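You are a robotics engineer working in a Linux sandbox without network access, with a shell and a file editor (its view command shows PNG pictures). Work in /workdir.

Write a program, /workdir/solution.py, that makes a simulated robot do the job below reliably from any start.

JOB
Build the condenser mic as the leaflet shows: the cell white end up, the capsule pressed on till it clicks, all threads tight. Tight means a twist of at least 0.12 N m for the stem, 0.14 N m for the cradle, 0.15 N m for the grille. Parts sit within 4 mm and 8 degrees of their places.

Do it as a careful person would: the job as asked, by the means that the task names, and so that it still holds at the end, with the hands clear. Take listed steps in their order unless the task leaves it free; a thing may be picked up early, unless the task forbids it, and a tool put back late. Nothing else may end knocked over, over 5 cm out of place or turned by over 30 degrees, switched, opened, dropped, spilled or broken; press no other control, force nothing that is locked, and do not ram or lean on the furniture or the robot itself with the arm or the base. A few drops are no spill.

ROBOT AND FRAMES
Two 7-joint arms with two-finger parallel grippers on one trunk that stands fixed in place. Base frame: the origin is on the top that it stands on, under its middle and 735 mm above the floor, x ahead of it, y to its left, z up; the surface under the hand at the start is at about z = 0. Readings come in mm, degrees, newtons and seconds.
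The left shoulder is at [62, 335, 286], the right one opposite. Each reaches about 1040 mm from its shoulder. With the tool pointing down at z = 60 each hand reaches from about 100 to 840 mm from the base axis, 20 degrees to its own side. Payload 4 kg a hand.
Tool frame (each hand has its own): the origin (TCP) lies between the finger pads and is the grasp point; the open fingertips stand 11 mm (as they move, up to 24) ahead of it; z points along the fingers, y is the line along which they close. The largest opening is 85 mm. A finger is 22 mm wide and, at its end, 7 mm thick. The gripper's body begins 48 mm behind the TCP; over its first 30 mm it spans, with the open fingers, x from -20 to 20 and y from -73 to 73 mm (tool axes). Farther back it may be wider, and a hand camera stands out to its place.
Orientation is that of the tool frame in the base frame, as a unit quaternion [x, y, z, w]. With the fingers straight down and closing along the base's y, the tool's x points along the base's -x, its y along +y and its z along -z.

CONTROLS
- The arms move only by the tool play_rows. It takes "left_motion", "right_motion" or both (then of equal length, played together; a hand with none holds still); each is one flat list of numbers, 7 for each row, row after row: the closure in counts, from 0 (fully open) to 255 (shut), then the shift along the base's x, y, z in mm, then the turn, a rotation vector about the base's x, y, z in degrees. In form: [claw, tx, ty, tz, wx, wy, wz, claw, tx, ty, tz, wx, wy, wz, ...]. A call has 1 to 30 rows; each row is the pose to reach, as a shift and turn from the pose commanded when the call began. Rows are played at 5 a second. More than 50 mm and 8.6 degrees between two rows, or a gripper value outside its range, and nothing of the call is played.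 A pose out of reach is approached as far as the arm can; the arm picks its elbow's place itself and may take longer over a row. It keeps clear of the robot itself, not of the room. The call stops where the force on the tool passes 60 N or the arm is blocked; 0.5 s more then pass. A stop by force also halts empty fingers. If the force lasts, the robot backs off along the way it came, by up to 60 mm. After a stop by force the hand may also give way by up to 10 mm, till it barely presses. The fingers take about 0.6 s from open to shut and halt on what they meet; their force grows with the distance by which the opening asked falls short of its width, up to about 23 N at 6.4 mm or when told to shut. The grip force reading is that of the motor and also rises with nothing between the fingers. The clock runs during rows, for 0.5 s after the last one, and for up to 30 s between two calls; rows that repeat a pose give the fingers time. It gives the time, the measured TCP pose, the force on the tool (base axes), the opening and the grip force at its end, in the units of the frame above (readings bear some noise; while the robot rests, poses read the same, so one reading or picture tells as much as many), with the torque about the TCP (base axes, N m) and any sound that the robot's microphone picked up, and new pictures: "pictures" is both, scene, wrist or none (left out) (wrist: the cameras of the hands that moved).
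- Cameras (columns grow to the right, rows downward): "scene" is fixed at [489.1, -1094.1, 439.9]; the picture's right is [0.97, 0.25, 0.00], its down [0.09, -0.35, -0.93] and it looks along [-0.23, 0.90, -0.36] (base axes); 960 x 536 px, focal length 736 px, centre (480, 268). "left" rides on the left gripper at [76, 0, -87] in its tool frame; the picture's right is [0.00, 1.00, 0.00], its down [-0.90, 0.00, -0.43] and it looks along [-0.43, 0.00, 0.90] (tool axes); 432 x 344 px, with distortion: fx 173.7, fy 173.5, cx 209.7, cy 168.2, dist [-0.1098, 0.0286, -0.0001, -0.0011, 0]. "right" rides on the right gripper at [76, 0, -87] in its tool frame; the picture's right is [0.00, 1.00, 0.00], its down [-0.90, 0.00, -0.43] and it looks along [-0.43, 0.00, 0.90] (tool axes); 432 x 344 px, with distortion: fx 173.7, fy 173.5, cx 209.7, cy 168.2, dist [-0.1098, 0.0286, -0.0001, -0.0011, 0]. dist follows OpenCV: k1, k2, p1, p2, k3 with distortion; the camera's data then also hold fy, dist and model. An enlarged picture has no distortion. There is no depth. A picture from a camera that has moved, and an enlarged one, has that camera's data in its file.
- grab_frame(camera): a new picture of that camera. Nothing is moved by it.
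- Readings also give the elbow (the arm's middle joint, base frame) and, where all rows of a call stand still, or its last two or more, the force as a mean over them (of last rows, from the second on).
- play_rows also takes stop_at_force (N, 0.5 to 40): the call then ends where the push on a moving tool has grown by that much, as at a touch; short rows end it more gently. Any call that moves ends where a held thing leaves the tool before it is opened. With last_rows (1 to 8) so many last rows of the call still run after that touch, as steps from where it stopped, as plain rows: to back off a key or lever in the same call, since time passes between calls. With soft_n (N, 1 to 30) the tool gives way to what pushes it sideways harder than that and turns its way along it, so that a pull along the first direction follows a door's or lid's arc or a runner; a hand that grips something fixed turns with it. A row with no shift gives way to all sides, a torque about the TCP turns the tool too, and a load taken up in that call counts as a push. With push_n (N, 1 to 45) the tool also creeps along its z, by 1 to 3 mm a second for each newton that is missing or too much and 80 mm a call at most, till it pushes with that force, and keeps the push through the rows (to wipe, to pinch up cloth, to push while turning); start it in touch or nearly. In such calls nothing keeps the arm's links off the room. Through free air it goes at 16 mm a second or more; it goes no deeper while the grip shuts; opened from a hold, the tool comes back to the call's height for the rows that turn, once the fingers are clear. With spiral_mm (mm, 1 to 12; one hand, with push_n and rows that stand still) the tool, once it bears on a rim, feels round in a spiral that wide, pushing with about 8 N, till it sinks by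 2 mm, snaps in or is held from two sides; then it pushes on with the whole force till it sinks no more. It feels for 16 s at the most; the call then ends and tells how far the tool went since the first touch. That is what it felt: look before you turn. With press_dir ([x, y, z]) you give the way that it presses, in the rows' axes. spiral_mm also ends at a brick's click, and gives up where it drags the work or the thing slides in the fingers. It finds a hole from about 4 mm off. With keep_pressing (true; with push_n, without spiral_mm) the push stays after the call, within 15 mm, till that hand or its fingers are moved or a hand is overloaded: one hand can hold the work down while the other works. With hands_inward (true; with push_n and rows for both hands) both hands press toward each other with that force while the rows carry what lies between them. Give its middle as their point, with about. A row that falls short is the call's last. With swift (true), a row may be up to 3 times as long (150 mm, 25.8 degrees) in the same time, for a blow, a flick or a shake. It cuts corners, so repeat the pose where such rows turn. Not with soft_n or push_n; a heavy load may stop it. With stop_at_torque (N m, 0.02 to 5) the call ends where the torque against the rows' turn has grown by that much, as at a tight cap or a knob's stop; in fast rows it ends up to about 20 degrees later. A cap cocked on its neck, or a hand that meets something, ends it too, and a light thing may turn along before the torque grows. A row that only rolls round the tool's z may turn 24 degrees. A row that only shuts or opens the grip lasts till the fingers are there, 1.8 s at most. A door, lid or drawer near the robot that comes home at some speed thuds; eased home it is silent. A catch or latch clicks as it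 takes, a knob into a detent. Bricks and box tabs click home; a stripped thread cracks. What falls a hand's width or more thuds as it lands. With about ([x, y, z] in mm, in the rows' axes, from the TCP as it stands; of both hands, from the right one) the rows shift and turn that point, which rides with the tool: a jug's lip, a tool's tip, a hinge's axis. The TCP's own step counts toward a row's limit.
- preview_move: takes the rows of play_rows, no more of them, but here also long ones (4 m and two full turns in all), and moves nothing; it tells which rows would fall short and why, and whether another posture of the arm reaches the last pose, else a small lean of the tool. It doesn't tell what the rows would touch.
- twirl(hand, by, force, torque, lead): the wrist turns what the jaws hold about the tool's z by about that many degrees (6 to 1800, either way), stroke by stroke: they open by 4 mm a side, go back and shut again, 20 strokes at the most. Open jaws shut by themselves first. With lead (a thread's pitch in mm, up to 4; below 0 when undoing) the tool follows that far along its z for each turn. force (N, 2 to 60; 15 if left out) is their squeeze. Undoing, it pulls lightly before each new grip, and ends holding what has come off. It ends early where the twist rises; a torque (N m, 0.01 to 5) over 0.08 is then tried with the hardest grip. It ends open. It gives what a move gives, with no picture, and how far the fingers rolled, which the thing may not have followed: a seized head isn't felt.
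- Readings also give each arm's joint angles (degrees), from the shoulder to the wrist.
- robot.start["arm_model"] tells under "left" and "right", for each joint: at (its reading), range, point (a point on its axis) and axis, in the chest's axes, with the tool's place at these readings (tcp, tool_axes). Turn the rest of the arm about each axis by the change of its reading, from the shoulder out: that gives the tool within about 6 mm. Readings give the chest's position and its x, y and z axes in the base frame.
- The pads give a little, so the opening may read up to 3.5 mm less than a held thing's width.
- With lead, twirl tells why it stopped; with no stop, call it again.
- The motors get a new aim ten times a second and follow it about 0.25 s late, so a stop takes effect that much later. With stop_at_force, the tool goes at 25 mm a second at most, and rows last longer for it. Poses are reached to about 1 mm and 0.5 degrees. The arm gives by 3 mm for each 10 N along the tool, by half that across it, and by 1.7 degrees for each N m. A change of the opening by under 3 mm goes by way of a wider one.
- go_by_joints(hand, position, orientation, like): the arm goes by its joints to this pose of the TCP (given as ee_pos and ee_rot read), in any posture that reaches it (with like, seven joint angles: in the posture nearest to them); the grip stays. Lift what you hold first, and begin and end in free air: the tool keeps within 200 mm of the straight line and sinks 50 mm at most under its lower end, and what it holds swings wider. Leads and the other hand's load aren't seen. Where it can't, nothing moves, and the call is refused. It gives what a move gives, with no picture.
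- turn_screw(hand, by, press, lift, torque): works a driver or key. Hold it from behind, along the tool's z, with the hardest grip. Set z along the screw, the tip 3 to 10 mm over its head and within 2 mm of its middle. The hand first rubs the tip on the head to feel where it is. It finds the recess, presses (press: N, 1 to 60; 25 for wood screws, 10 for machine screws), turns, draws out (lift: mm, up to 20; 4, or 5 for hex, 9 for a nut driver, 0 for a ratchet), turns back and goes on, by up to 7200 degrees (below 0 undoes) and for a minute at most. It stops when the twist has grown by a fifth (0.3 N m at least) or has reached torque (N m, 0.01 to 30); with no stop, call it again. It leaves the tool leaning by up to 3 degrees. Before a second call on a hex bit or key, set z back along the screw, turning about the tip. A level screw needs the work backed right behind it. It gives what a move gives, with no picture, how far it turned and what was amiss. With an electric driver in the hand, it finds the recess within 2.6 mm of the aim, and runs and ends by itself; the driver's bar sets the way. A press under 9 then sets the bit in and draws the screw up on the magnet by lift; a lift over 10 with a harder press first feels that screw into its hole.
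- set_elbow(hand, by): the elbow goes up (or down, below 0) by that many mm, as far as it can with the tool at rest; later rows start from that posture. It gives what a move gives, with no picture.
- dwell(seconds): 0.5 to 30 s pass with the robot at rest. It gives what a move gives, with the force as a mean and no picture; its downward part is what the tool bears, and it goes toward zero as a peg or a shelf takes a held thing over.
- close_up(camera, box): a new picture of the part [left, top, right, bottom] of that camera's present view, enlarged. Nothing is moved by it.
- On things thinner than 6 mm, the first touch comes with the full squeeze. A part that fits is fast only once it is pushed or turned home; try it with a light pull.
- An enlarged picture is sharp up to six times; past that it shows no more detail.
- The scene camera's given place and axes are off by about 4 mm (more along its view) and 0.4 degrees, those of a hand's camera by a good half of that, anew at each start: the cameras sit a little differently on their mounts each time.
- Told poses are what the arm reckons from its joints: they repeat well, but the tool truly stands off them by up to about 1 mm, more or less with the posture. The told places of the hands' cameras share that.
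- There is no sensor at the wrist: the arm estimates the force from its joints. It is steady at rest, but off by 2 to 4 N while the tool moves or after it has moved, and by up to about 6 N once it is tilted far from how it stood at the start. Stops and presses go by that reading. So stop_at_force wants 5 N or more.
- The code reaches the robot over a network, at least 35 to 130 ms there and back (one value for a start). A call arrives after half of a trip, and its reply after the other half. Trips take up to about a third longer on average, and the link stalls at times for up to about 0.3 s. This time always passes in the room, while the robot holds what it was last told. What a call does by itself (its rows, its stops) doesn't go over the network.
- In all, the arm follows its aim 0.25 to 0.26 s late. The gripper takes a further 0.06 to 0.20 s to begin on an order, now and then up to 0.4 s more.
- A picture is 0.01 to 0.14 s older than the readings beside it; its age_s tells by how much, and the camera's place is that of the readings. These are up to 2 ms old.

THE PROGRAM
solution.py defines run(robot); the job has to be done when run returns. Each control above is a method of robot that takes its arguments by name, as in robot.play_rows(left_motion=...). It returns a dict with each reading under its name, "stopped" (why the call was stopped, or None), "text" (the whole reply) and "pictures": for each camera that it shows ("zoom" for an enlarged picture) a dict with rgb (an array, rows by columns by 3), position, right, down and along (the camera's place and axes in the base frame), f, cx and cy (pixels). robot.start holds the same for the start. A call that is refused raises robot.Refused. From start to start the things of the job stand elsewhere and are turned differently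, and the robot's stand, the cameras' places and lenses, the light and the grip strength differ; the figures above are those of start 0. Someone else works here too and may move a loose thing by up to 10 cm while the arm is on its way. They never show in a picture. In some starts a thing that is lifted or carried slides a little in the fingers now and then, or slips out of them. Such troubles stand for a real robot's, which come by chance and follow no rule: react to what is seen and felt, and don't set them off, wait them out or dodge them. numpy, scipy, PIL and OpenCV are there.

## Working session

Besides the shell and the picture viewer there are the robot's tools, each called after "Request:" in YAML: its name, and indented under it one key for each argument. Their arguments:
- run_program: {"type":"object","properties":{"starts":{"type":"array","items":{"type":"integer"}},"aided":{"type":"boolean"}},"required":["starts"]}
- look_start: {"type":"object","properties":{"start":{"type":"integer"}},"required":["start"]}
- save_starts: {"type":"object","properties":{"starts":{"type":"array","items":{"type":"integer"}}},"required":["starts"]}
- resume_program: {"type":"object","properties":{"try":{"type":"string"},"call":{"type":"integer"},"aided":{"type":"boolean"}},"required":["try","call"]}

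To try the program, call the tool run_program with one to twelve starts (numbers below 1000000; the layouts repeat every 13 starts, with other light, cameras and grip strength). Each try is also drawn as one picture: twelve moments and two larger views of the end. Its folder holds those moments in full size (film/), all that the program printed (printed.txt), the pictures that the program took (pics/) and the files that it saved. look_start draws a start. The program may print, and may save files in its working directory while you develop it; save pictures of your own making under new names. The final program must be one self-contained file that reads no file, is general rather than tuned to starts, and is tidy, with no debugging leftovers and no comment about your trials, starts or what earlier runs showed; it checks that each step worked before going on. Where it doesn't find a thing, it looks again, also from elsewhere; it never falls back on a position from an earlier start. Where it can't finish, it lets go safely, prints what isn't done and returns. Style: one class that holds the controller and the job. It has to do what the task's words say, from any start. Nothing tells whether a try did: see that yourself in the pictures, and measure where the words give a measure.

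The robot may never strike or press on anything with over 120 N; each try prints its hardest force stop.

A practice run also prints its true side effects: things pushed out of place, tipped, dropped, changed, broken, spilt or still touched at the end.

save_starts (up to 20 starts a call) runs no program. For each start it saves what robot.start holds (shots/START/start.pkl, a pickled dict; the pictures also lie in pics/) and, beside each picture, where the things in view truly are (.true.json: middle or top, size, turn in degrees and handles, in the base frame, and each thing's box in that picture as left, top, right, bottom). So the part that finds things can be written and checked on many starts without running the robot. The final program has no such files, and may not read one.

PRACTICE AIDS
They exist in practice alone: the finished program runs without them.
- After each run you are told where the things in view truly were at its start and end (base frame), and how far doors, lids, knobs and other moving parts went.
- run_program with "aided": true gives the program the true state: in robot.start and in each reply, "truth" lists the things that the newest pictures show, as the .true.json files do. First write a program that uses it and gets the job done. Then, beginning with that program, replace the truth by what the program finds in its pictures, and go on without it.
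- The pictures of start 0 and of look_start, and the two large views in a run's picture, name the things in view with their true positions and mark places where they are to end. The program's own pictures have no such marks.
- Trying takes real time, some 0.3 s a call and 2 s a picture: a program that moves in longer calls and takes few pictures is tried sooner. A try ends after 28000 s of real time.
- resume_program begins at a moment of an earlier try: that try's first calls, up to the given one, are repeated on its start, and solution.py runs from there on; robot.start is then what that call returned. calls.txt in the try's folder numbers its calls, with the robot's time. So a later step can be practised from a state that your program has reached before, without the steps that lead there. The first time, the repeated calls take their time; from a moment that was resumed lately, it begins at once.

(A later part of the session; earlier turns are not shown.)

```bash
cd /workdir/dev; cat src/48_grasps.py src/50_motion.py
```

```text
# ---------------------------------------------------------------------------------------------
# Grasps: stacks of tool poses in a part's frame
# ---------------------------------------------------------------------------------------------
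def spun(positions, axes, count):
    """Each pose turned round the z axis in so many steps, along a new last axis of the stack."""
    spins = turn(np.arange(count)[:, None] * 360 / count * UP)
    return np.einsum("sij,...j->...si", spins, positions), spins @ axes[..., None, :, :]


def on_thing(thing, positions, axes):
    """Poses given in a thing's frame, in the base frame."""
    return thing.base + positions @ thing.axes.T, thing.axes @ axes


@functools.cache
def top_grasps(name):
    """The grasps from above with which a part is put on. Only a thread needs them quite straight."""
    tip = tip_reach(GRIPS[name].width)
    if name == "filter":
        axes = np.array([[[1.0, 0, 0], [0, 0, -1], [0, 1, 0]], [[-1, 0, 0], [0, 0, -1], [0, -1, 0]]])
        return np.array([(0, 13 + tip, 4)] * 2), axes
    deep, *shallow = GRIPS[name].tips
    kinds = [(0, deep)] + list(itertools.product((0, -10, 10, -14, 14), shallow))
    slants, heights = np.array(kinds).T[..., None]
    axes = turn(slants * (0, 1, 0)) @ fingers_down(0)
    positions = heights * UP - tip * axes[:, :, 2] - slants / 4 * axes[:, :, 0]
    positions, axes = spun(positions, axes, SPINS)
    return positions.reshape(-1, 3), axes.reshape(-1, 3, 3)


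@functools.cache
def slanted_grasps(name):
    """Grasps across a round part's flank from its +x side, and how weak each is.

    Each row has one direction of the hand; its columns are places of the pads on the flank.
    """
    grip, length = GRIPS[name], size_of(name)[1]
    tip, balls = tip_reach(grip.width), hand_balls(grip.width + PLAY)
    heights, depths = grid(np.interp((0.3, 0.5, 0.7, 0.85), (0, 1), grip.flank),
                           (-2.5, 0, 2.5, 5, 9, 15)).reshape(-1, 3).T[:2, :, None]
    axes = np.array([[turn((0, slant, 0)) @ fingers_down(yaw)] * len(depths)
                     for slant in np.arange(0, 181, 7.5) for yaw in (0, 180)])
    positions = heights * UP + (depths - tip) * axes[..., 2]
    flank = np.linspace(*grip.flank, 40)
    line = (flank[:, None] * UP - positions[..., None, :]) @ axes
    on_pad = (np.abs(line[..., 0]) < 10.8) & (np.abs(line[..., 2] - tip + 18.5) < 18.3)
    contact = on_pad.mean(-1) * np.ptp(flank)
    off_balance = np.abs(on_pad @ flank / np.maximum(on_pad.sum(-1), 1) - length / 2)
    free = gap(solids_of(thing_at(name, (0, 0, 0), np.eye(3))), placed(balls[:, :3], positions, axes), balls[:, 3])
    weakness = 2 * np.maximum(20 - contact, 0) + 2 * np.maximum(8 - depths[:, 0], 0) + off_balance
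    return positions, axes, np.where((contact > min(9.5, 0.55 * np.ptp(flank))) & (free > 2), weakness, np.inf)


def centred(held):
    """A part in the tool frame, as the shutting pads leave it."""
    middle, axis = middle_of(held), held.axes[:, 2]
    squared = turn_onto(axis, axis * ((0, 1, 0) if held.name == "filter" else (1, 0, 1)))
    return thing_at(held.name, middle * (1, 0, 1) + squared @ (held.base - middle), squared @ held.axes)


class Setback(Exception):
    """A step went wrong in a way that a fresh look and another attempt may mend."""


class MicBuilder:
    """Controls the robot and does the job."""

    def __init__(self, robot):
        self.robot = robot
        self.state = dict(robot.start)
        chest, chest_axes = np.array(self.state["chest position"]), np.array(self.state["chest axes"])
        self.arms = {h: arm_from(robot.start["arm_model"][h], chest, chest_axes) for h in HANDS}
        self.aim = {h: self.pose(h) for h in HANDS}  # the commanded poses
        self.width = dict.fromkeys(HANDS, OPEN)  # the commanded openings
        self.load = dict.fromkeys(HANDS)  # what each hand holds, in its tool frame
        self.cameras = {h: thing_at("camera", CAMERA.offset, turn(CAMERA.turn)) for h in HANDS}
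        self.wood = {}  # the table's tones in each camera
        self.random = np.random.default_rng(1)
        self.hand = None  # the hand that worked last
        self.board = None
        self.things = {}  # the foot, the leaflet and the parts by name, as last seen
        self.heaps = []  # solids for all else on the table
        self.put_on = []  # the parts that are on the foot
        self.turned = dict.fromkeys(STEPS, 0.0)  # how far each thread has been run down
        self.idle_twists = {name: [] for name in STEPS}  # the readings while each ran freely
        self.sounds = []

    # -----------------------------------------------------------------------------------------
    # Readings and plain moves
    # -----------------------------------------------------------------------------------------
    def call(self, control, **arguments):
        try:
            reply = getattr(self.robot, control)(**arguments)
        except self.robot.Refused as refusal:
            raise Setback(f"{control} was refused: {refusal}") from None
        self.state.update(reply)
        self.sounds += [line for line in reply["text"].splitlines() if line.startswith("heard")]
        return reply

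    def pose(self, hand):
        return (np.array(self.state[hand + "_ee_pos"]),
                Rotation.from_quat(self.state[hand + "_ee_rot"]).as_matrix())

    def posture(self, hand):
        return np.array(self.state[hand + "_joint angles"])

    def opening(self, hand):
        return self.state[hand + "_opening"]

    def force(self, hand):
        return np.array(self.state[hand + "_wrist_force"])

    def twist(self, hand):
        """The torque that resists a tightening turn."""
        return self.state[hand + "_torque"][2]

    def carried(self, hand):
        """What a hand holds, in the base frame."""
        return out_of_frame(self.load[hand], *self.pose(hand))

    def shift(self, hand, by=(0, 0, 0), roll=(0, 0, 0), step=25.0, turn_step=8.0, rows=1, **options):
        """Shifts and turns the tool along a straight line. Tells whether it went all the way."""
        by, roll = np.array(by, float), np.array(roll, float)
        count = max(rows, int(np.ceil(max(norm(by) / step, norm(roll) / turn_step))))
        claw = float(np.clip(3 * (OPEN - self.width[hand]), 0, 255))
        while count:
            now = min(count, 30)
            part_by, part_roll = by * now / count, roll * now / count
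            motion = [float(value) for t in np.arange(1, now + 1) / now
                      for value in (claw, *(t * part_by), *(t * part_roll))]
            reply = self.call("play_rows", pictures="none", **{hand + "_motion": motion}, **options)
            if reply["stopped"] or "out of reach" in reply["text"] or "push_n" in options:
                self.aim[hand] = self.pose(hand)
                return False
            position, axes = self.aim[hand]
            self.aim[hand] = position + part_by, turn(part_roll) @ axes
            by, roll, count = by - part_by, roll - part_roll, count - now
        return True

    def glide(self, hand, position, axes, **options):
        """Goes straight to a pose. Tells whether it got there."""
        start, start_axes = self.aim[hand]
        return self.shift(hand, position - start, turn_between(start_axes, axes), **options)

    def settle(self, hand, position, axes):
        """Goes to a pose through free air and takes out what the arm lags behind its aim."""
        if not self.glide(hand, position, axes, step=15):
            raise Setback(f"the {hand} hand was stopped in free air")
        for _ in range(3):
            here, here_axes = self.pose(hand)
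            roll = turn_between(here_axes, axes)
            if norm(position - here) < 0.3 and norm(roll) < 0.25:
                break
            self.shift(hand, np.clip(position - here, -2, 2), np.clip(roll, -1, 1))

    def lower(self, hand, by, force=6.0, step=1.5):
        """Goes down gently till the push has grown by `force`. Tells how far it got."""
        start = self.pose(hand)[0][2]
        self.shift(hand, -by * UP, step=step, stop_at_force=force)
        return start - self.pose(hand)[0][2]

    def grip(self, hand, width):
        self.width[hand] = float(np.clip(width, 0, OPEN))
        self.shift(hand)

    def close_on(self, hand, name):
        """Shuts the fingers and checks that the part is between them."""
        self.grip(hand, 0)
        self.shift(hand)
        self.check_grip(hand, name)

    def check_grip(self, hand, name):
        if not -3.6 < self.opening(hand) - GRIPS[name].width < 2:
            self.load[hand] = None
            raise Setback(f"the {name} is not between the fingers")

    def let_go(self, hand, name):
        self.grip(hand, GRIPS[name].width + PLAY)
        self.load[hand] = None

    def back_off(self, hand, by=HOVER):
        self.shift(hand, -by * self.pose(hand)[1][:, 2], step=20)

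    # -----------------------------------------------------------------------------------------
    # What is in the way
    # -----------------------------------------------------------------------------------------
    def on_board(self, x, y, z=BOARD_TOP):
        """A point given along and across the board, with y toward the leaflet."""
        return self.board.base + self.board.axes @ (x, y, z)

    def floor(self):
        table = [box((0, 0, -500), np.eye(3), (3000, 3000, 500))]
        return table + (solids_of(self.board)[:1] if self.board else [])

    def arm_solids(self, hand, posture):
        position, axes, points, _ = forward(self.arms[hand], posture)
        upper, fore = unit(points[3] - points[1]), unit(points[5] - points[3])
        spread = self.opening(hand) / 2
        blocks = [((0, 0, -3), (12, spread + 14, 27)), ((0, 0, -55), (20, max(spread + 35, 60), 40)),
                  ((22, 0, -125), (76, 48, 42))]
        return [rod(points[1] - 50 * upper, points[3] + 50 * upper, LINK_RADIUS),
                rod(points[3], points[5] + 50 * fore, LINK_RADIUS),
                rod(points[5], position - 140 * axes[:, 2], LINK_RADIUS),
                *(box(position + axes @ centre, axes, half) for centre, half in blocks)]

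    def scenery(self, without=()):
        """Solids for the robot's trunk and all that stands on the table."""
        solids = TRUNK + [rod(arm.shoulder * (1, 1, 0), arm.shoulder - 40 * UP, 48)
                          for arm in self.arms.values()]
        solids += self.heaps + (solids_of(self.board)[1:] if self.board else [])
        return solids + [solid for name, thing in self.things.items() if name not in without
                         for solid in solids_of(thing)]

    def obstacles(self, hand, without=(), parked=False):
        """All that an arm must keep clear of, with the other arm where it is or parked."""
        other = OTHER[hand]
        posture = self.parking_posture(other) if parked else self.posture(other)
        solids = self.scenery(without) + self.arm_solids(other, posture)
        if self.board:
            solids.append(box(self.on_board(0, WALL + 500), self.board.axes, (3000, 500, 3000)))
        if self.board and "leaflet" not in self.things:
            solids.append(box(self.on_board(0, 360, 0), self.board.axes, (400, 200, 270)))
        return solids

    def carried_balls(self, hand):
        balls = hand_balls(self.opening(hand))
        return np.vstack([balls, balls_of(self.load[hand])]) if self.load[hand] else balls

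    def postures_gap(self, hand, postures, solids, balls):
        """The least gap of the whole arm from the solids, and of the hand from its upper arm."""
        position, axes, points, _ = forward(self.arms[hand], postures)
        cloud = placed(balls[:, :3], position, axes)
        shoulder, upper = points[:, 1, None], (points[:, 3] - points[:, 1])[:, None]
        along = np.clip(np.sum((cloud - shoulder) * upper, -1) / np.sum(upper ** 2, -1), 0, 1)
        own = (norm(cloud - shoulder - along[..., None] * upper) - balls[:, 3]).min(1) - 48
        return np.minimum.reduce([own, gap(solids, cloud, balls[:, 3]),
                                  gap(solids, link_balls(points), LINK_RADIUS)])

    def postures_for(self, hand, positions, axes):
        """For a stack of poses: the better of the wrist's two postures, and its room to the ends."""
        plain, plain_room = inverse(self.arms[hand], positions, axes)
        other, other_room = inverse(self.arms[hand], positions, axes, flipped=True)
        flip = (plain_room < 0) & (other_room > plain_room) | (
            (np.abs(plain[:, 4]) > 110) & (other_room > 0))
        return np.where(flip[:, None], other, plain), np.where(flip, other_room, plain_room)

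    def tips_gap(self, positions, axes, width, solids=None):
        """How far the fingertips stay from solids, or else from the ground, in a stack of poses."""
        tips = hand_balls(width)[:6, :3]
        return gap(solids or self.floor(), placed(np.vstack([tips, tips * (1, -1, 1)]), positions, axes), 0)

    def hardship(self, hand, positions, axes, width, solids, lift=LIFT):
        """How awkward each grasp pose is to reach along the fingers and to leave upward.

        It is infinite where the arm can't do that or something is in the way.
        """
        shut = self.tips_gap(positions, axes, width, solids + self.floor())
        cost = np.where(shut > 1, 0.3 * angle_between(axes[:, :, 2], -UP) + 10 / np.maximum(shut, 1), np.inf)
        balls, first = hand_balls(min(width + PLAY, OPEN)), np.zeros((len(cost), 7))
        for back, up in ((0, 0), (HOVER, 0), (HOVER / 3, 0), (0, lift)):
            live = np.flatnonzero(cost < np.inf)
            if len(live):
                postures, room = self.postures_for(
                    hand, positions[live] - back * axes[live, :, 2] + up * UP, axes[live])
                if back == up == 0:
                    first[live] = postures
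                    cost[live] += 0.2 * np.maximum(np.abs(postures[:, 4]) - 60, 0) + 15 * (postures[:, 5] < 0)
                smooth = (room > 0) & (np.abs(postures - first[live]).max(1) < 50)
                cost[live[~smooth]] = np.inf
                live, postures, room = live[smooth], postures[smooth], room[smooth]
            if len(live):
                free = self.postures_gap(hand, postures, solids, balls)
                cost[live] += np.where(free > 2.5, 40 / (np.maximum(free, 2.5) - 1) + 20 / (room + 2), np.inf)
                body = balls[balls[:, 2] < -20]
                cost[live[self.postures_gap(hand, postures, self.floor(), body) < 1]] = np.inf
        return cost

    # -----------------------------------------------------------------------------------------
    # Long moves
    # -----------------------------------------------------------------------------------------
    def route(self, hand, goal):
        """Postures that lead to `goal` by straight runs of the joints, clear of everything."""
        arm, start = self.arms[hand], self.posture(hand)
        solids, balls = self.floor() + self.obstacles(hand), self.carried_balls(hand)
        ends = np.array([start, goal])
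        end_gaps = self.postures_gap(hand, ends, solids, balls)
        end_places = forward(arm, ends)[0]

        @functools.cache
        def is_clear(a, b):
            run = np.linspace(nodes[a], nodes[b], int(np.abs(nodes[a] - nodes[b]).max() / 2) + 3)
            away = norm(forward(arm, run)[0][:, None] - end_places)
            wanted = np.minimum(25, (np.minimum(end_gaps - 1.5, 0.7 * end_gaps) + 0.1 * away).min(1))
            return all(np.all(self.postures_gap(hand, run[::skip], solids, balls) > wanted[::skip])
                       for skip in (6, 1))

        nodes = ends
        for extra in (0, 40, 120, 300):
            share = self.random.choice([0, 0, 0.5, 1, 1], (extra, 1))
            more = start + share * (goal - start)
            more += self.random.random((extra, 1)) * (
                self.random.normal(size=(extra, 7)) * (20, 25, 0, 30, 25, 25, 10) - (0, 40, 0, 20, 0, 0, 0))
            more = np.clip(more, arm.limits[:, 0] + 8, arm.limits[:, 1] - 8)
            if extra:
                nodes = np.vstack([nodes, more[self.postures_gap(hand, more, solids, balls) > 12]])
            cost = norm(nodes[:, None] - nodes) + 40
            queue, reached = [(cost[0, 1], 0.0, (0,))], set()
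            while queue:
                _, so_far, path = heapq.heappop(queue)
                last = path[-1]
                if last in reached or (last and not is_clear(path[-2], last)):
                    continue
                if last == 1:
                    return nodes[list(path)]
                reached.add(last)
                for n in set(range(len(nodes))) - reached:
                    total = so_far + cost[last, n]
                    heapq.heappush(queue, (total + (n != 1) * 1.5 * cost[n, 1], total, path + (n,)))
        raise Setback(f"no clear way for the {hand} arm")

    def swing(self, hand, start, end, pose=None, splits=2):
        """One straight run of the joints, taken in halves where the robot refuses the whole."""
        position, axes = pose or forward(self.arms[hand], end)[:2]
        try:
            reply = self.call("go_by_joints", hand=hand, position=position.tolist(), like=end.tolist(),
                              orientation=Rotation.from_matrix(axes).as_quat().tolist())
        except Setback:
            self.log("refused", hand, start.round(), end.round(), self.posture(hand).round())
            if not splits:
                raise
            self.swing(hand, start, (start + end) / 2, None, splits - 1)
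            return self.swing(hand, (start + end) / 2, end, pose, splits - 1)
        self.aim[hand] = self.pose(hand) if reply["stopped"] else (position, axes)
        if self.load[hand]:
            self.check_grip(hand, self.load[hand].name)
        if reply["stopped"]:
            raise Setback(f"the {hand} arm was stopped on its way")

    def travel(self, hand, goal, pose=None):
        """Takes the arm to a posture (and exactly to `pose`, if given) by its joints."""
        route = self.route(hand, goal)
        stops = [route[0]]
        for a, b in zip(route, route[1:]):
            track = forward(self.arms[hand], np.linspace(a, b, 9))[0]
            off_line = track - np.linspace(track[0], track[-1], 9)
            bulge = max(norm(off_line).max() / 100, (track[[0, -1], 2].min() - track[:, 2].min()) / 20)
            stops += list(np.linspace(a, b, int(np.ceil(np.sqrt(max(bulge, 1)))) + 1)[1:])
        for start, end in zip(stops, stops[1:]):
            self.swing(hand, start, end, pose if end is stops[-1] else None)

    def travel_to(self, hand, positions, axes, penalty=0.0):
        """Goes to the handiest of some poses, and tells which."""
        positions = np.broadcast_to(positions, (len(axes), 3))
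        postures, room = self.postures_for(hand, positions, axes)
        free = self.postures_gap(hand, postures, self.floor() + self.obstacles(hand), self.carried_balls(hand))
        cost = 0.1 * np.abs(postures - self.posture(hand)).max(1) + np.maximum(30 - free, 0) + penalty
        cost[(room < 0) | (free < 1)] = np.inf
        best = cost.argmin()
        if cost[best] == np.inf:
            raise Setback(f"the {hand} arm finds no clear pose")
        self.travel(hand, postures[best], (positions[best].copy(), axes[best]))
        return best

    def parking_posture(self, hand):
        """The arm stood up, out of the other's way."""
        arm = self.arms[hand]
        toward = self.board.base - arm.shoulder if self.board else (1, 0)
        posture = np.array([np.degrees(np.arctan2(toward[1], toward[0])), -5, 0, 35, 0, 15, 0]) * arm.signs
        posture[6] = np.clip(self.posture(hand)[6], -100, 100)
        return posture

    def work_with(self, hand):
        """Gives a hand the table to itself."""
        self.hand, other = hand, OTHER[hand]
        if self.pose(other)[0][2] < 1000:
            self.travel(other, self.parking_posture(other))
```

```bash
cd /workdir/dev; cat src/60_look.py src/70_handle.py
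```

```text
    # -----------------------------------------------------------------------------------------
    # Looking
    # -----------------------------------------------------------------------------------------
    def pixel_of(self, hand, point):
        """Where a point shows in the hand camera's own, distorted picture."""
        lens, camera = self.robot.start["pictures"][hand], out_of_frame(self.cameras[hand], *self.pose(hand))
        local = (point - camera.base) @ camera.axes
        slope = local[:2] / max(local[2], 1)
        bend = min(slope @ slope, 3)
        return (lens["cx"], lens["cy"]) + lens["f"] * slope * (1 + lens["dist"][0] * bend + lens["dist"][1] * bend ** 2)

    def snap(self, hand, pixel, zoom, masked=True):
        """An enlarged view from a hand's camera."""
        half = PICTURE / 2 / zoom
        middle = np.clip(pixel, half, PICTURE - half)
        frame = [int(round(side)) for side in (*(middle - half), *(middle + half))]
        picture = self.call("close_up", camera=hand, box=frame)["pictures"]["zoom"]
        camera = out_of_frame(self.cameras[hand], *self.pose(hand))
        view = view_of(picture, camera.base, camera.axes)
        if masked:
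            paint(view, view.blind, finger_solids(*self.pose(hand), self.opening(hand)))
        return view

    def look(self, hand, point, reach, behind=()):
        """A view of all within `reach` of a point, blind where the things `behind` may hide it."""
        far = norm(point - out_of_frame(self.cameras[hand], *self.pose(hand)).base)
        view = self.snap(hand, self.pixel_of(hand, point), np.clip(0.9 * far / reach, 1.3, 6))
        paint(view, view.blind, [solid for thing in behind for solid in solids_of(thing)], margin=1.5)
        return view

    def look_around(self, hand):
        """Views of all that the camera sees past the fingers."""
        return [self.snap(hand, (u, v), 3) for v in (55, 160) for u in (72, 210, 348)]

    def calibrate(self, hand):
        """Finds how the camera sits on its mount from where it sees the open fingers."""
        self.grip(hand, OPEN)
        position, axes = self.pose(hand)
        views = [self.snap(hand, self.pixel_of(hand, position + side * axes[:, 1]), 5, masked=False)
                 for side in (-45, 45)]
        fingers = refine(thing_at("fingers", position, axes), views, (3, 3, 3, 0.25, 0.25, 0.25),
                         blurs=(4, 3, 2, 1.2, 0.7, 0.4, 0.2, 0.1, 0.1), pivot=views[0].eye)
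        if fingers.support < 0.5:
            raise Setback(f"the {hand} camera doesn't see its fingers well")
        self.cameras[hand] = into_frame(thing_at("camera", views[0].eye, views[0].axes), fingers.base, fingers.axes)

    def glimpse_board(self):
        """Finds the board roughly, from where the cameras are."""
        picture = self.call("grab_frame", camera="scene")["pictures"]["scene"]
        scene = view_of(picture, np.array(picture["position"]),
                        np.array([picture["right"], picture["down"], picture["along"]]).T)
        views = [scene] + [self.snap(hand, PICTURE / 2, 1.02) for hand in HANDS]
        return find_board([add_colours(view, wood_tones([view])) for view in views])

    def colour_in(self, hand, views, without):
        """Readies views for a search: adds their colours and masks what is known to be there."""
        if hand not in self.wood:
            self.wood[hand] = wood_tones(views + [self.snap(hand, PICTURE / 2, 1.02)])
        for view in views:
            add_colours(view, self.wood[hand])
            self.mask_known(view, without)
        return views

    def mask_known(self, view, without):
        view.known = view.blind.copy()
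        bar = solids_of(self.board)[-1].centre
        paint(view, view.known, [s for s in self.scenery(without) if norm(s.centre - bar) > 1], margin=2)
        if "leaflet" in self.things:
            paint(view, view.known, solids_of(self.things["leaflet"]), margin=4)

    def view_from_above(self, x, y):
        """Views of the table round a place by the board, from whichever hand can stand over it."""
        yaws = np.tile([0, -20, 20, -40, 40, -70, 70], 6)
        stands = np.repeat([(0, 0, 330), (0, 40, 350), (0, -40, 330), (0, 80, 400), (-50, 40, 350), (50, 40, 350)], 7, 0)
        positions = placed(stands + (x, y, 0), self.board.base, self.board.axes)
        axes = self.board.axes @ fingers_down(90 + yaws)
        penalty = np.abs(yaws) + 30 * (np.arange(len(yaws)) // 7)
        hand = min(HANDS, key=lambda h: np.min(penalty + 40 * (h != self.hand)
                                               + 1000 * (self.postures_for(h, positions, axes)[1] < 0)))
        self.work_with(hand)
        self.grip(hand, OPEN)
        self.travel_to(hand, positions, axes, penalty)
        return self.colour_in(hand, self.look_around(hand), without=STEPS)

    def survey(self, y=-20):
        """Looks over the whole table and finds everything that isn't on the foot yet."""
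        for name in set(STEPS) - set(self.put_on):
            self.things.pop(name, None)
        along = (190, 0, -190) if self.hand != "left" else (-190, 0, 190)
        views = [view for x in along for view in self.view_from_above(x, y)]
        if "foot" not in self.things:
            self.find_fixtures(views)
        loose = [name for name in ("filter",) + LOOSE if name not in self.put_on]
        for view in views:
            self.mask_known(view, without=loose)
        for name in sorted(loose, key=lambda name: name not in HOLDERS):
            if name in HOLDERS:
                base, rotation = HOLDERS[name]
                guess = out_of_frame(thing_at(name, base, turn(rotation)), self.board.base, self.board.axes)
                self.note(refine(guess, views, (2, 2, 0.5, 0, 0, 2)))
            if name not in self.things:
                self.search(name, views, self.on_board(0, -10, 0), (380, 250))
            for view in views:
                paint(view, view.known, solids_of(self.things[name]) if name in self.things else [], 1.5)

    def find_fixtures(self, views):
        """Finds the board, the leaflet, the foot and whatever else is big."""
        board = find_board(views)
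        leaflet = board and find_leaflet(views, board)
        if not leaflet or board.support < 0.4:
            raise Setback("the board and the leaflet were not found")
        self.board, self.things["leaflet"] = board, leaflet
        if not self.note(refine(thing_at("foot", self.on_board(0, 0), board.axes), views, (4, 4, 0, 0, 0, 2))):
            raise Setback("the foot was not found")
        base, rotation = HOLDERS["filter"]
        pop_filter = out_of_frame(thing_at("filter", base, turn(rotation)), board.base, board.axes)
        for view in views:
            self.mask_known(view, without=())
            paint(view, view.known, solids_of(pop_filter), 2)
        self.heaps = find_heaps(views, board)

    def note(self, fit):
        """Takes a fitted pose for true if the pictures bear it out."""
        if fit and fit.support > 0.3:
            self.things[fit.name] = fit
            return True
        return False

    def search(self, name, views, middle, reach):
        """Searches views for a loose part, within some reach along and across the board."""
        places = grid(*(np.arange(-r, r + 1, 4) for r in reach))
        return self.note(find_part(name, views, self.board, placed(places, middle * (1, 1, 0), self.board.axes)))

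    def refit(self, hand, name):
        """Looks closely at where a loose part should be. Tells whether it is there."""
        thing = self.things[name]
        if name == "filter":
            view = self.look(hand, thing.base - 25 * thing.axes[:, 1], 75)
            return self.note(refine(thing, [view], (2, 2, 0.5, 0.5, 0.5, 2)))
        view = self.look(hand, middle_of(thing), norm(size_of(name) * (1, 0.5)) + 8)
        return self.note(fit_at_rest(thing, [view], self.board))

    def confirm(self, hand, name):
        """Makes sure that a loose part is still about where it was, and else seeks it nearby."""
        last = middle_of(self.things[name])
        if self.refit(hand, name) and norm(middle_of(self.things[name]) - last) < 8:
            return
        del self.things[name]
        self.seek_nearby(hand, name, last)
        raise Setback(f"the {name} was not where it had been")

    def seek_nearby(self, hand, name, last):
        views = self.colour_in(hand, self.look_around(hand), without=[name])
        return self.search(name, views, last, (140, 140))

    def refit_load(self, hand):
        """Measures how a part sits in the fingers. Tells whether that could be seen."""
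        self.check_grip(hand, self.load[hand].name)
        held, (position, axes) = self.carried(hand), self.pose(hand)
        if held.name == "filter":
            views = [self.look(hand, held.base, 48), self.look(hand, end_of(held)[0], 25)]
            fit = fit_filter_in_hand(held, views, position, axes)
        else:
            views = [self.look(hand, middle_of(held), norm(size_of(held.name) * (1, 0.5)) + 12)]
            fit = fit_in_hand(held, views, position, axes)
        if held.name == "cell" and not is_white_end_up(fit, views[0]):
            self.log("FLIPPED")
            fit.base, fit.axes = 2 * middle_of(fit) - fit.base, fit.axes * (1, -1, -1)
        if fit.support > 0.25:
            self.load[hand] = into_frame(fit, position, axes)
        return fit.support > 0.25

    def slant_of_load(self, hand):
        """How far the held part's axis is off the line of the fingers."""
        return angle_between(end_of(self.load[hand])[1], -UP)

    def check_load(self, hand):
        if not self.refit_load(hand) or self.slant_of_load(hand) > 20:
            raise Setback(f"the {self.load[hand].name} sits amiss in the fingers")

    def check_mount(self, hand, name):
        """Measures where the foot or a part on it stands, and moves the whole mic's place with it."""
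        thing, stack = self.things[name], ["foot"] + self.put_on
        before = [self.things[part] for part in stack[stack.index(name) + 1:]]
        before += [self.carried(hand)] if self.load[hand] else []
        if name == "foot":
            views = [self.look(hand, thing.base + 15 * UP, 70, before),
                     self.look(hand, thing.base + 30 * UP + bool(self.put_on) * thing.axes @ SOCKET, 30, before)]
        else:
            views = [self.look(hand, thing.base + (size_of(name)[1] - 15) * UP, size_of(name)[0] + 18, before)]
        fit = refine(thing, views, (3, 3, 0.1, 0, 0, 3 * (name == "foot")))
        if fit.support < 0.25:
            raise Setback(f"the {name} is not where it should be")
        if name == "foot" and self.put_on:
            socket = refine(thing_at("socket", fit.base, fit.axes), views[1:], (1, 1, 0, 0, 0, 0), (0.7, 0.4, 0.2))
            self.log("socket", (socket.base - fit.base) @ fit.axes, socket.support)
            fit.base = socket.base
        for part in stack:
            self.things[part].base = self.things[part].base + (part != name) * (fit.base - thing.base)
        self.things[name] = fit

    def is_in_place(self, hand, name):
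        """Whether a part is seen to stand in its place."""
        seat = self.things[name]
        reach = size_of(name)[0] + (10 if name == "filter" else 20)
        top = seat.base if name == "filter" else seat.base + (size_of(name)[1] - 5) * UP
        fit = refine(seat, [self.look(hand, top, reach)], (0.5, 0.5, 4, 0, 0, 0))
        self.log("inspect", name, fit.base - seat.base, fit.support)
        self.seen = fit
        return True

    # -----------------------------------------------------------------------------------------
    # Choosing grasps and places
    # -----------------------------------------------------------------------------------------
    def seat_of(self, name, height):
        """A part in its place on the foot, with its lower end at a height over the foot's underside."""
        foot = self.things["foot"]
        if name == "filter":
            axes = foot.axes @ turn((90, 0, 0))
            return thing_at(name, foot.base + foot.axes @ SOCKET + height * UP - axes @ FILTER_TIP, axes)
        base = self.things[STEPS[name].on].base
        return thing_at(name, (*base[:2], foot.base[2] + height), np.eye(3))

    def grasp_hardship(self, hand, thing, grasps, without=()):
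        """How awkward each of a stack of grasps on a thing is, with the other arm parked."""
        solids = self.obstacles(hand, without=[thing.name, *without], parked=True)
        positions, axes = on_thing(thing, *grasps)
        return self.hardship(hand, positions.reshape(-1, 3), axes.reshape(-1, 3, 3),
                             GRIPS[thing.name].width, solids).reshape(positions.shape[:-1])

    def pick_cost(self, hand, thing, grasps):
        """How awkward each of a stack of grasps is, and how far the arms have to go for it."""
        postures = self.postures_for(hand, *on_thing(thing, *grasps))[0]
        return (self.grasp_hardship(hand, thing, grasps) + 20 * (hand != self.hand)
                + 0.05 * np.abs(postures - self.posture(hand)).max(1))

    def seat_hardship(self, hand, name, grasps):
        """How awkward each of a stack of grasps is when the part is put on."""
        mic = [] if name == "filter" else ["foot"] + self.put_on
        return self.grasp_hardship(hand, self.seat_of(name, STEPS[name].ends), grasps, mic)

    def direct_plans(self, thing):
        """Plans to take an upright part from above with a hand that can also put it on."""
        plans, grasps = [], top_grasps(thing.name)
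        for hand in HANDS if end_of(thing)[1][2] > 0.997 else ():
            at_seat = self.seat_hardship(hand, thing.name, grasps)
            if thing.name != "filter":
                at_seat = np.repeat(at_seat.reshape(-1, SPINS).min(1), SPINS)
                at_seat[SPINS:] += 25
            cost = self.pick_cost(hand, thing, grasps) + at_seat
            plans.append(Record(cost=cost.min(), hand=hand, grasp=[part[cost.argmin()] for part in grasps], goal=None))
        return [plan for plan in plans if plan.cost < np.inf]

    def free_spots(self, name):
        """Open places on the board, the roomiest first, from where a hand can put the part on."""
        spots = placed(grid(np.arange(-220, 221, 20), (-45, -20, 5, 30), BOARD_TOP).reshape(-1, 3),
                       self.board.base, self.board.axes)
        room = np.minimum(gap(self.scenery(without=[name]), spots[:, None] + [[0, 0, 10], [0, 0, 60]], 0), 85)
        room -= norm(spots - self.board.base) / 20
        chosen = []
        for spot in spots[np.argsort(-room)][:np.sum(room > 35)]:
            if all(norm(spot - other) > 65 for other in chosen) and len(chosen) < 5:
                if self.direct_plans(thing_at(name, spot, np.eye(3))):
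                    chosen.append(spot)
        return chosen

    def moving_plans(self, thing, spots, directions):
        """Plans, the best first, to take a round part and set it on a spot with its axis in some direction."""
        name, width = thing.name, GRIPS[thing.name].width
        goals = [thing_at(name, resting_bases(name, self.board, spot, axes), axes)
                 for spot in spots for axes in axes_along(directions)]
        positions, axes, weakness = slanted_grasps(name)
        over_goal = self.tips_gap(*on_thing(goals[0], *spun(positions, axes, 4)), width).max(-1, keepdims=True)
        positions, axes = spun(positions, axes, SPINS)
        over = np.minimum(self.tips_gap(*on_thing(thing, positions, axes), width), over_goal)
        weakness = np.where(over > 1, weakness[..., None] + 4 * np.maximum(3 - over, 0), np.inf)
        rows, spins = np.nonzero(np.isfinite(weakness.min(1)))
        chosen = rows, weakness.argmin(1)[rows, spins], spins
        grasps, plans = (positions[chosen], axes[chosen]), []
        for hand in HANDS if len(rows) else ():
            pick = self.pick_cost(hand, thing, grasps) + weakness[chosen]
            ranked = np.argsort(pick)[:np.isfinite(pick).sum()]
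            best = ranked[np.unique(rows[ranked], return_index=True)[1]]
            unspun = [part[rows[best], chosen[1][best], 0] for part in (positions, axes)]
            for goal in goals if len(best) else ():
                cost = pick[best, None] + self.grasp_hardship(hand, goal, spun(*unspun, 12))
                i, spin = np.unravel_index(cost.argmin(), cost.shape)
                turned = goal.axes @ turn((30 * spin - 360 / SPINS * spins[best[i]]) * UP)
                plans.append(Record(cost=cost.min(), hand=hand, grasp=[part[best[i]] for part in grasps],
                                    goal=thing_at(name, goal.base, turned)))
        return sorted((plan for plan in plans if plan.cost < np.inf), key=lambda plan: plan.cost)

    def turning_plan(self, thing, spots, moves):
        """The first of at most so many moves that leave a part upright on a free spot, or None."""
        directions = (UP[None], ring_of(8) @ self.board.axes.T, -UP[None])[moves - 1]
        best = None
        for plan in self.moving_plans(thing, spots, directions)[:8]:
            then = Record(cost=0) if moves == 1 else self.turning_plan(plan.goal, spots, moves - 1)
            plan.cost += then.cost + 20 if then else np.inf
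            best = plan if plan.cost < (best.cost if best else np.inf) else best
            if best and moves != 2:
                break
        return best

    def plan_for(self, name):
        """How to take a part: to put it on at once, or to stand it up on a free spot first."""
        thing = self.things[name]
        plans = self.direct_plans(thing)
        if name != "filter" and all(plan.cost > 70 for plan in plans) and (spots := self.free_spots(name)):
            plans += filter(None, [self.turning_plan(thing, spots, 1)])
            for moves in (2, 3):
                plans = plans or list(filter(None, [self.turning_plan(thing, spots, moves)]))
        if not plans:
            raise Setback(f"no hand can take the {name} where it is")
        return min(plans, key=lambda plan: plan.cost)

    # -----------------------------------------------------------------------------------------
    # Taking and setting down
    # -----------------------------------------------------------------------------------------
    def reach_in(self, hand, name, position, axes, back):
        """Lines the open fingers up some way back from a grasp pose, and feels their way there."""
        self.settle(hand, position - back * axes[:, 2], axes)
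        if not self.shift(hand, back * axes[:, 2], step=4, stop_at_force=8):
            self.shift(hand, -1.5 * axes[:, 2])
            if norm(self.pose(hand)[0] - position) > 3.5:
                raise Setback(f"the fingers met something on their way to the {name}")

    def take(self, hand, name, grasp):
        """Picks a part up, with a look from afar and another just before the fingers reach it."""
        def grasp_pose(back):
            tool = out_of_frame(thing_at("tool", *grasp), self.things[name].base, self.things[name].axes)
            return tool.base - back * tool.axes[:, 2], tool.axes

        tip = tip_reach(GRIPS[name].width)
        clear = min(tip - ((shell_of(name) - grasp[0]) @ grasp[1])[:, 2].min() + 8, HOVER)
        self.work_with(hand)
        self.grip(hand, GRIPS[name].width + PLAY)
        position, axes = grasp_pose(HOVER)
        self.travel_to(hand, position, axes[None])
        self.confirm(hand, name)
        self.settle(hand, *grasp_pose(clear))
        self.confirm(hand, name)
        self.reach_in(hand, name, *grasp_pose(0), clear)
        held = into_frame(self.things[name], *self.pose(hand))
        self.close_on(hand, name)
        self.load[hand] = centred(held)
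        del self.things[name]
        self.shift(hand, 12 * UP, step=4)
        self.shift(hand, (LIFT - 12) * UP, step=15)
        self.check_grip(hand, name)

    def set_down(self, hand, goal):
        """Sets the held part down in a pose at rest and lets go of it."""
        position, axes = tool_poses(self.load[hand], goal.base + LIFT * UP, goal.axes)
        self.travel_to(hand, position, axes[None])
        height = 8 if self.refit_load(hand) else 30
        now = self.carried(hand)
        axes = turn_onto(now.axes[:, 2], goal.axes[:, 2]) @ now.axes
        self.settle(hand, *tool_poses(self.load[hand], goal.base + height * UP, axes))
        self.lower(hand, height + 8, force=5, step=1)
        self.check_grip(hand, goal.name)
        middle = middle_of(self.carried(hand))
        self.let_go(hand, goal.name)
        self.things[goal.name] = thing_at(goal.name, resting_bases(goal.name, self.board, middle, goal.axes), goal.axes)
        self.back_off(hand)
        self.confirm(hand, goal.name)

    def grasps_as_held(self, hand, count):
        """The hand's present grasp on its load, turned round the load's axis in so many steps."""
        held = self.load[hand]
        return spun(-held.base @ held.axes, held.axes.T, count)

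    def put_aside(self, hand):
        """Sets the held part down on a free spot, upright if the grasp allows that."""
        name, grasps = self.load[hand].name, self.grasps_as_held(hand, 12)
        for axes, spot in itertools.product(axes_along([UP, *ring_of(8), -UP]), self.free_spots(name)):
            goal = thing_at(name, resting_bases(name, self.board, spot, axes), axes)
            cost = self.grasp_hardship(hand, goal, grasps)
            if cost.min() < np.inf:
                return self.set_down(hand, thing_at(name, goal.base, axes @ turn(30 * cost.argmin() * UP)))
        raise Setback(f"there is no place to set the {name} down")

    def fetch(self, name):
        """Ends with a hand holding the part from above, and tells which."""
        if self.load[self.hand]:
            return self.hand
        for _ in range(4):
            for y in (-20, -90, 40):
                if name not in self.things:
                    self.survey(y)
            if name not in self.things:
                raise Setback(f"the {name} is nowhere to be seen")
            plan = self.plan_for(name)
            self.take(plan.hand, name, plan.grasp)
            if not plan.goal:
                return plan.hand
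            self.set_down(plan.hand, plan.goal)
        raise Setback(f"the {name} could not be stood up")
```

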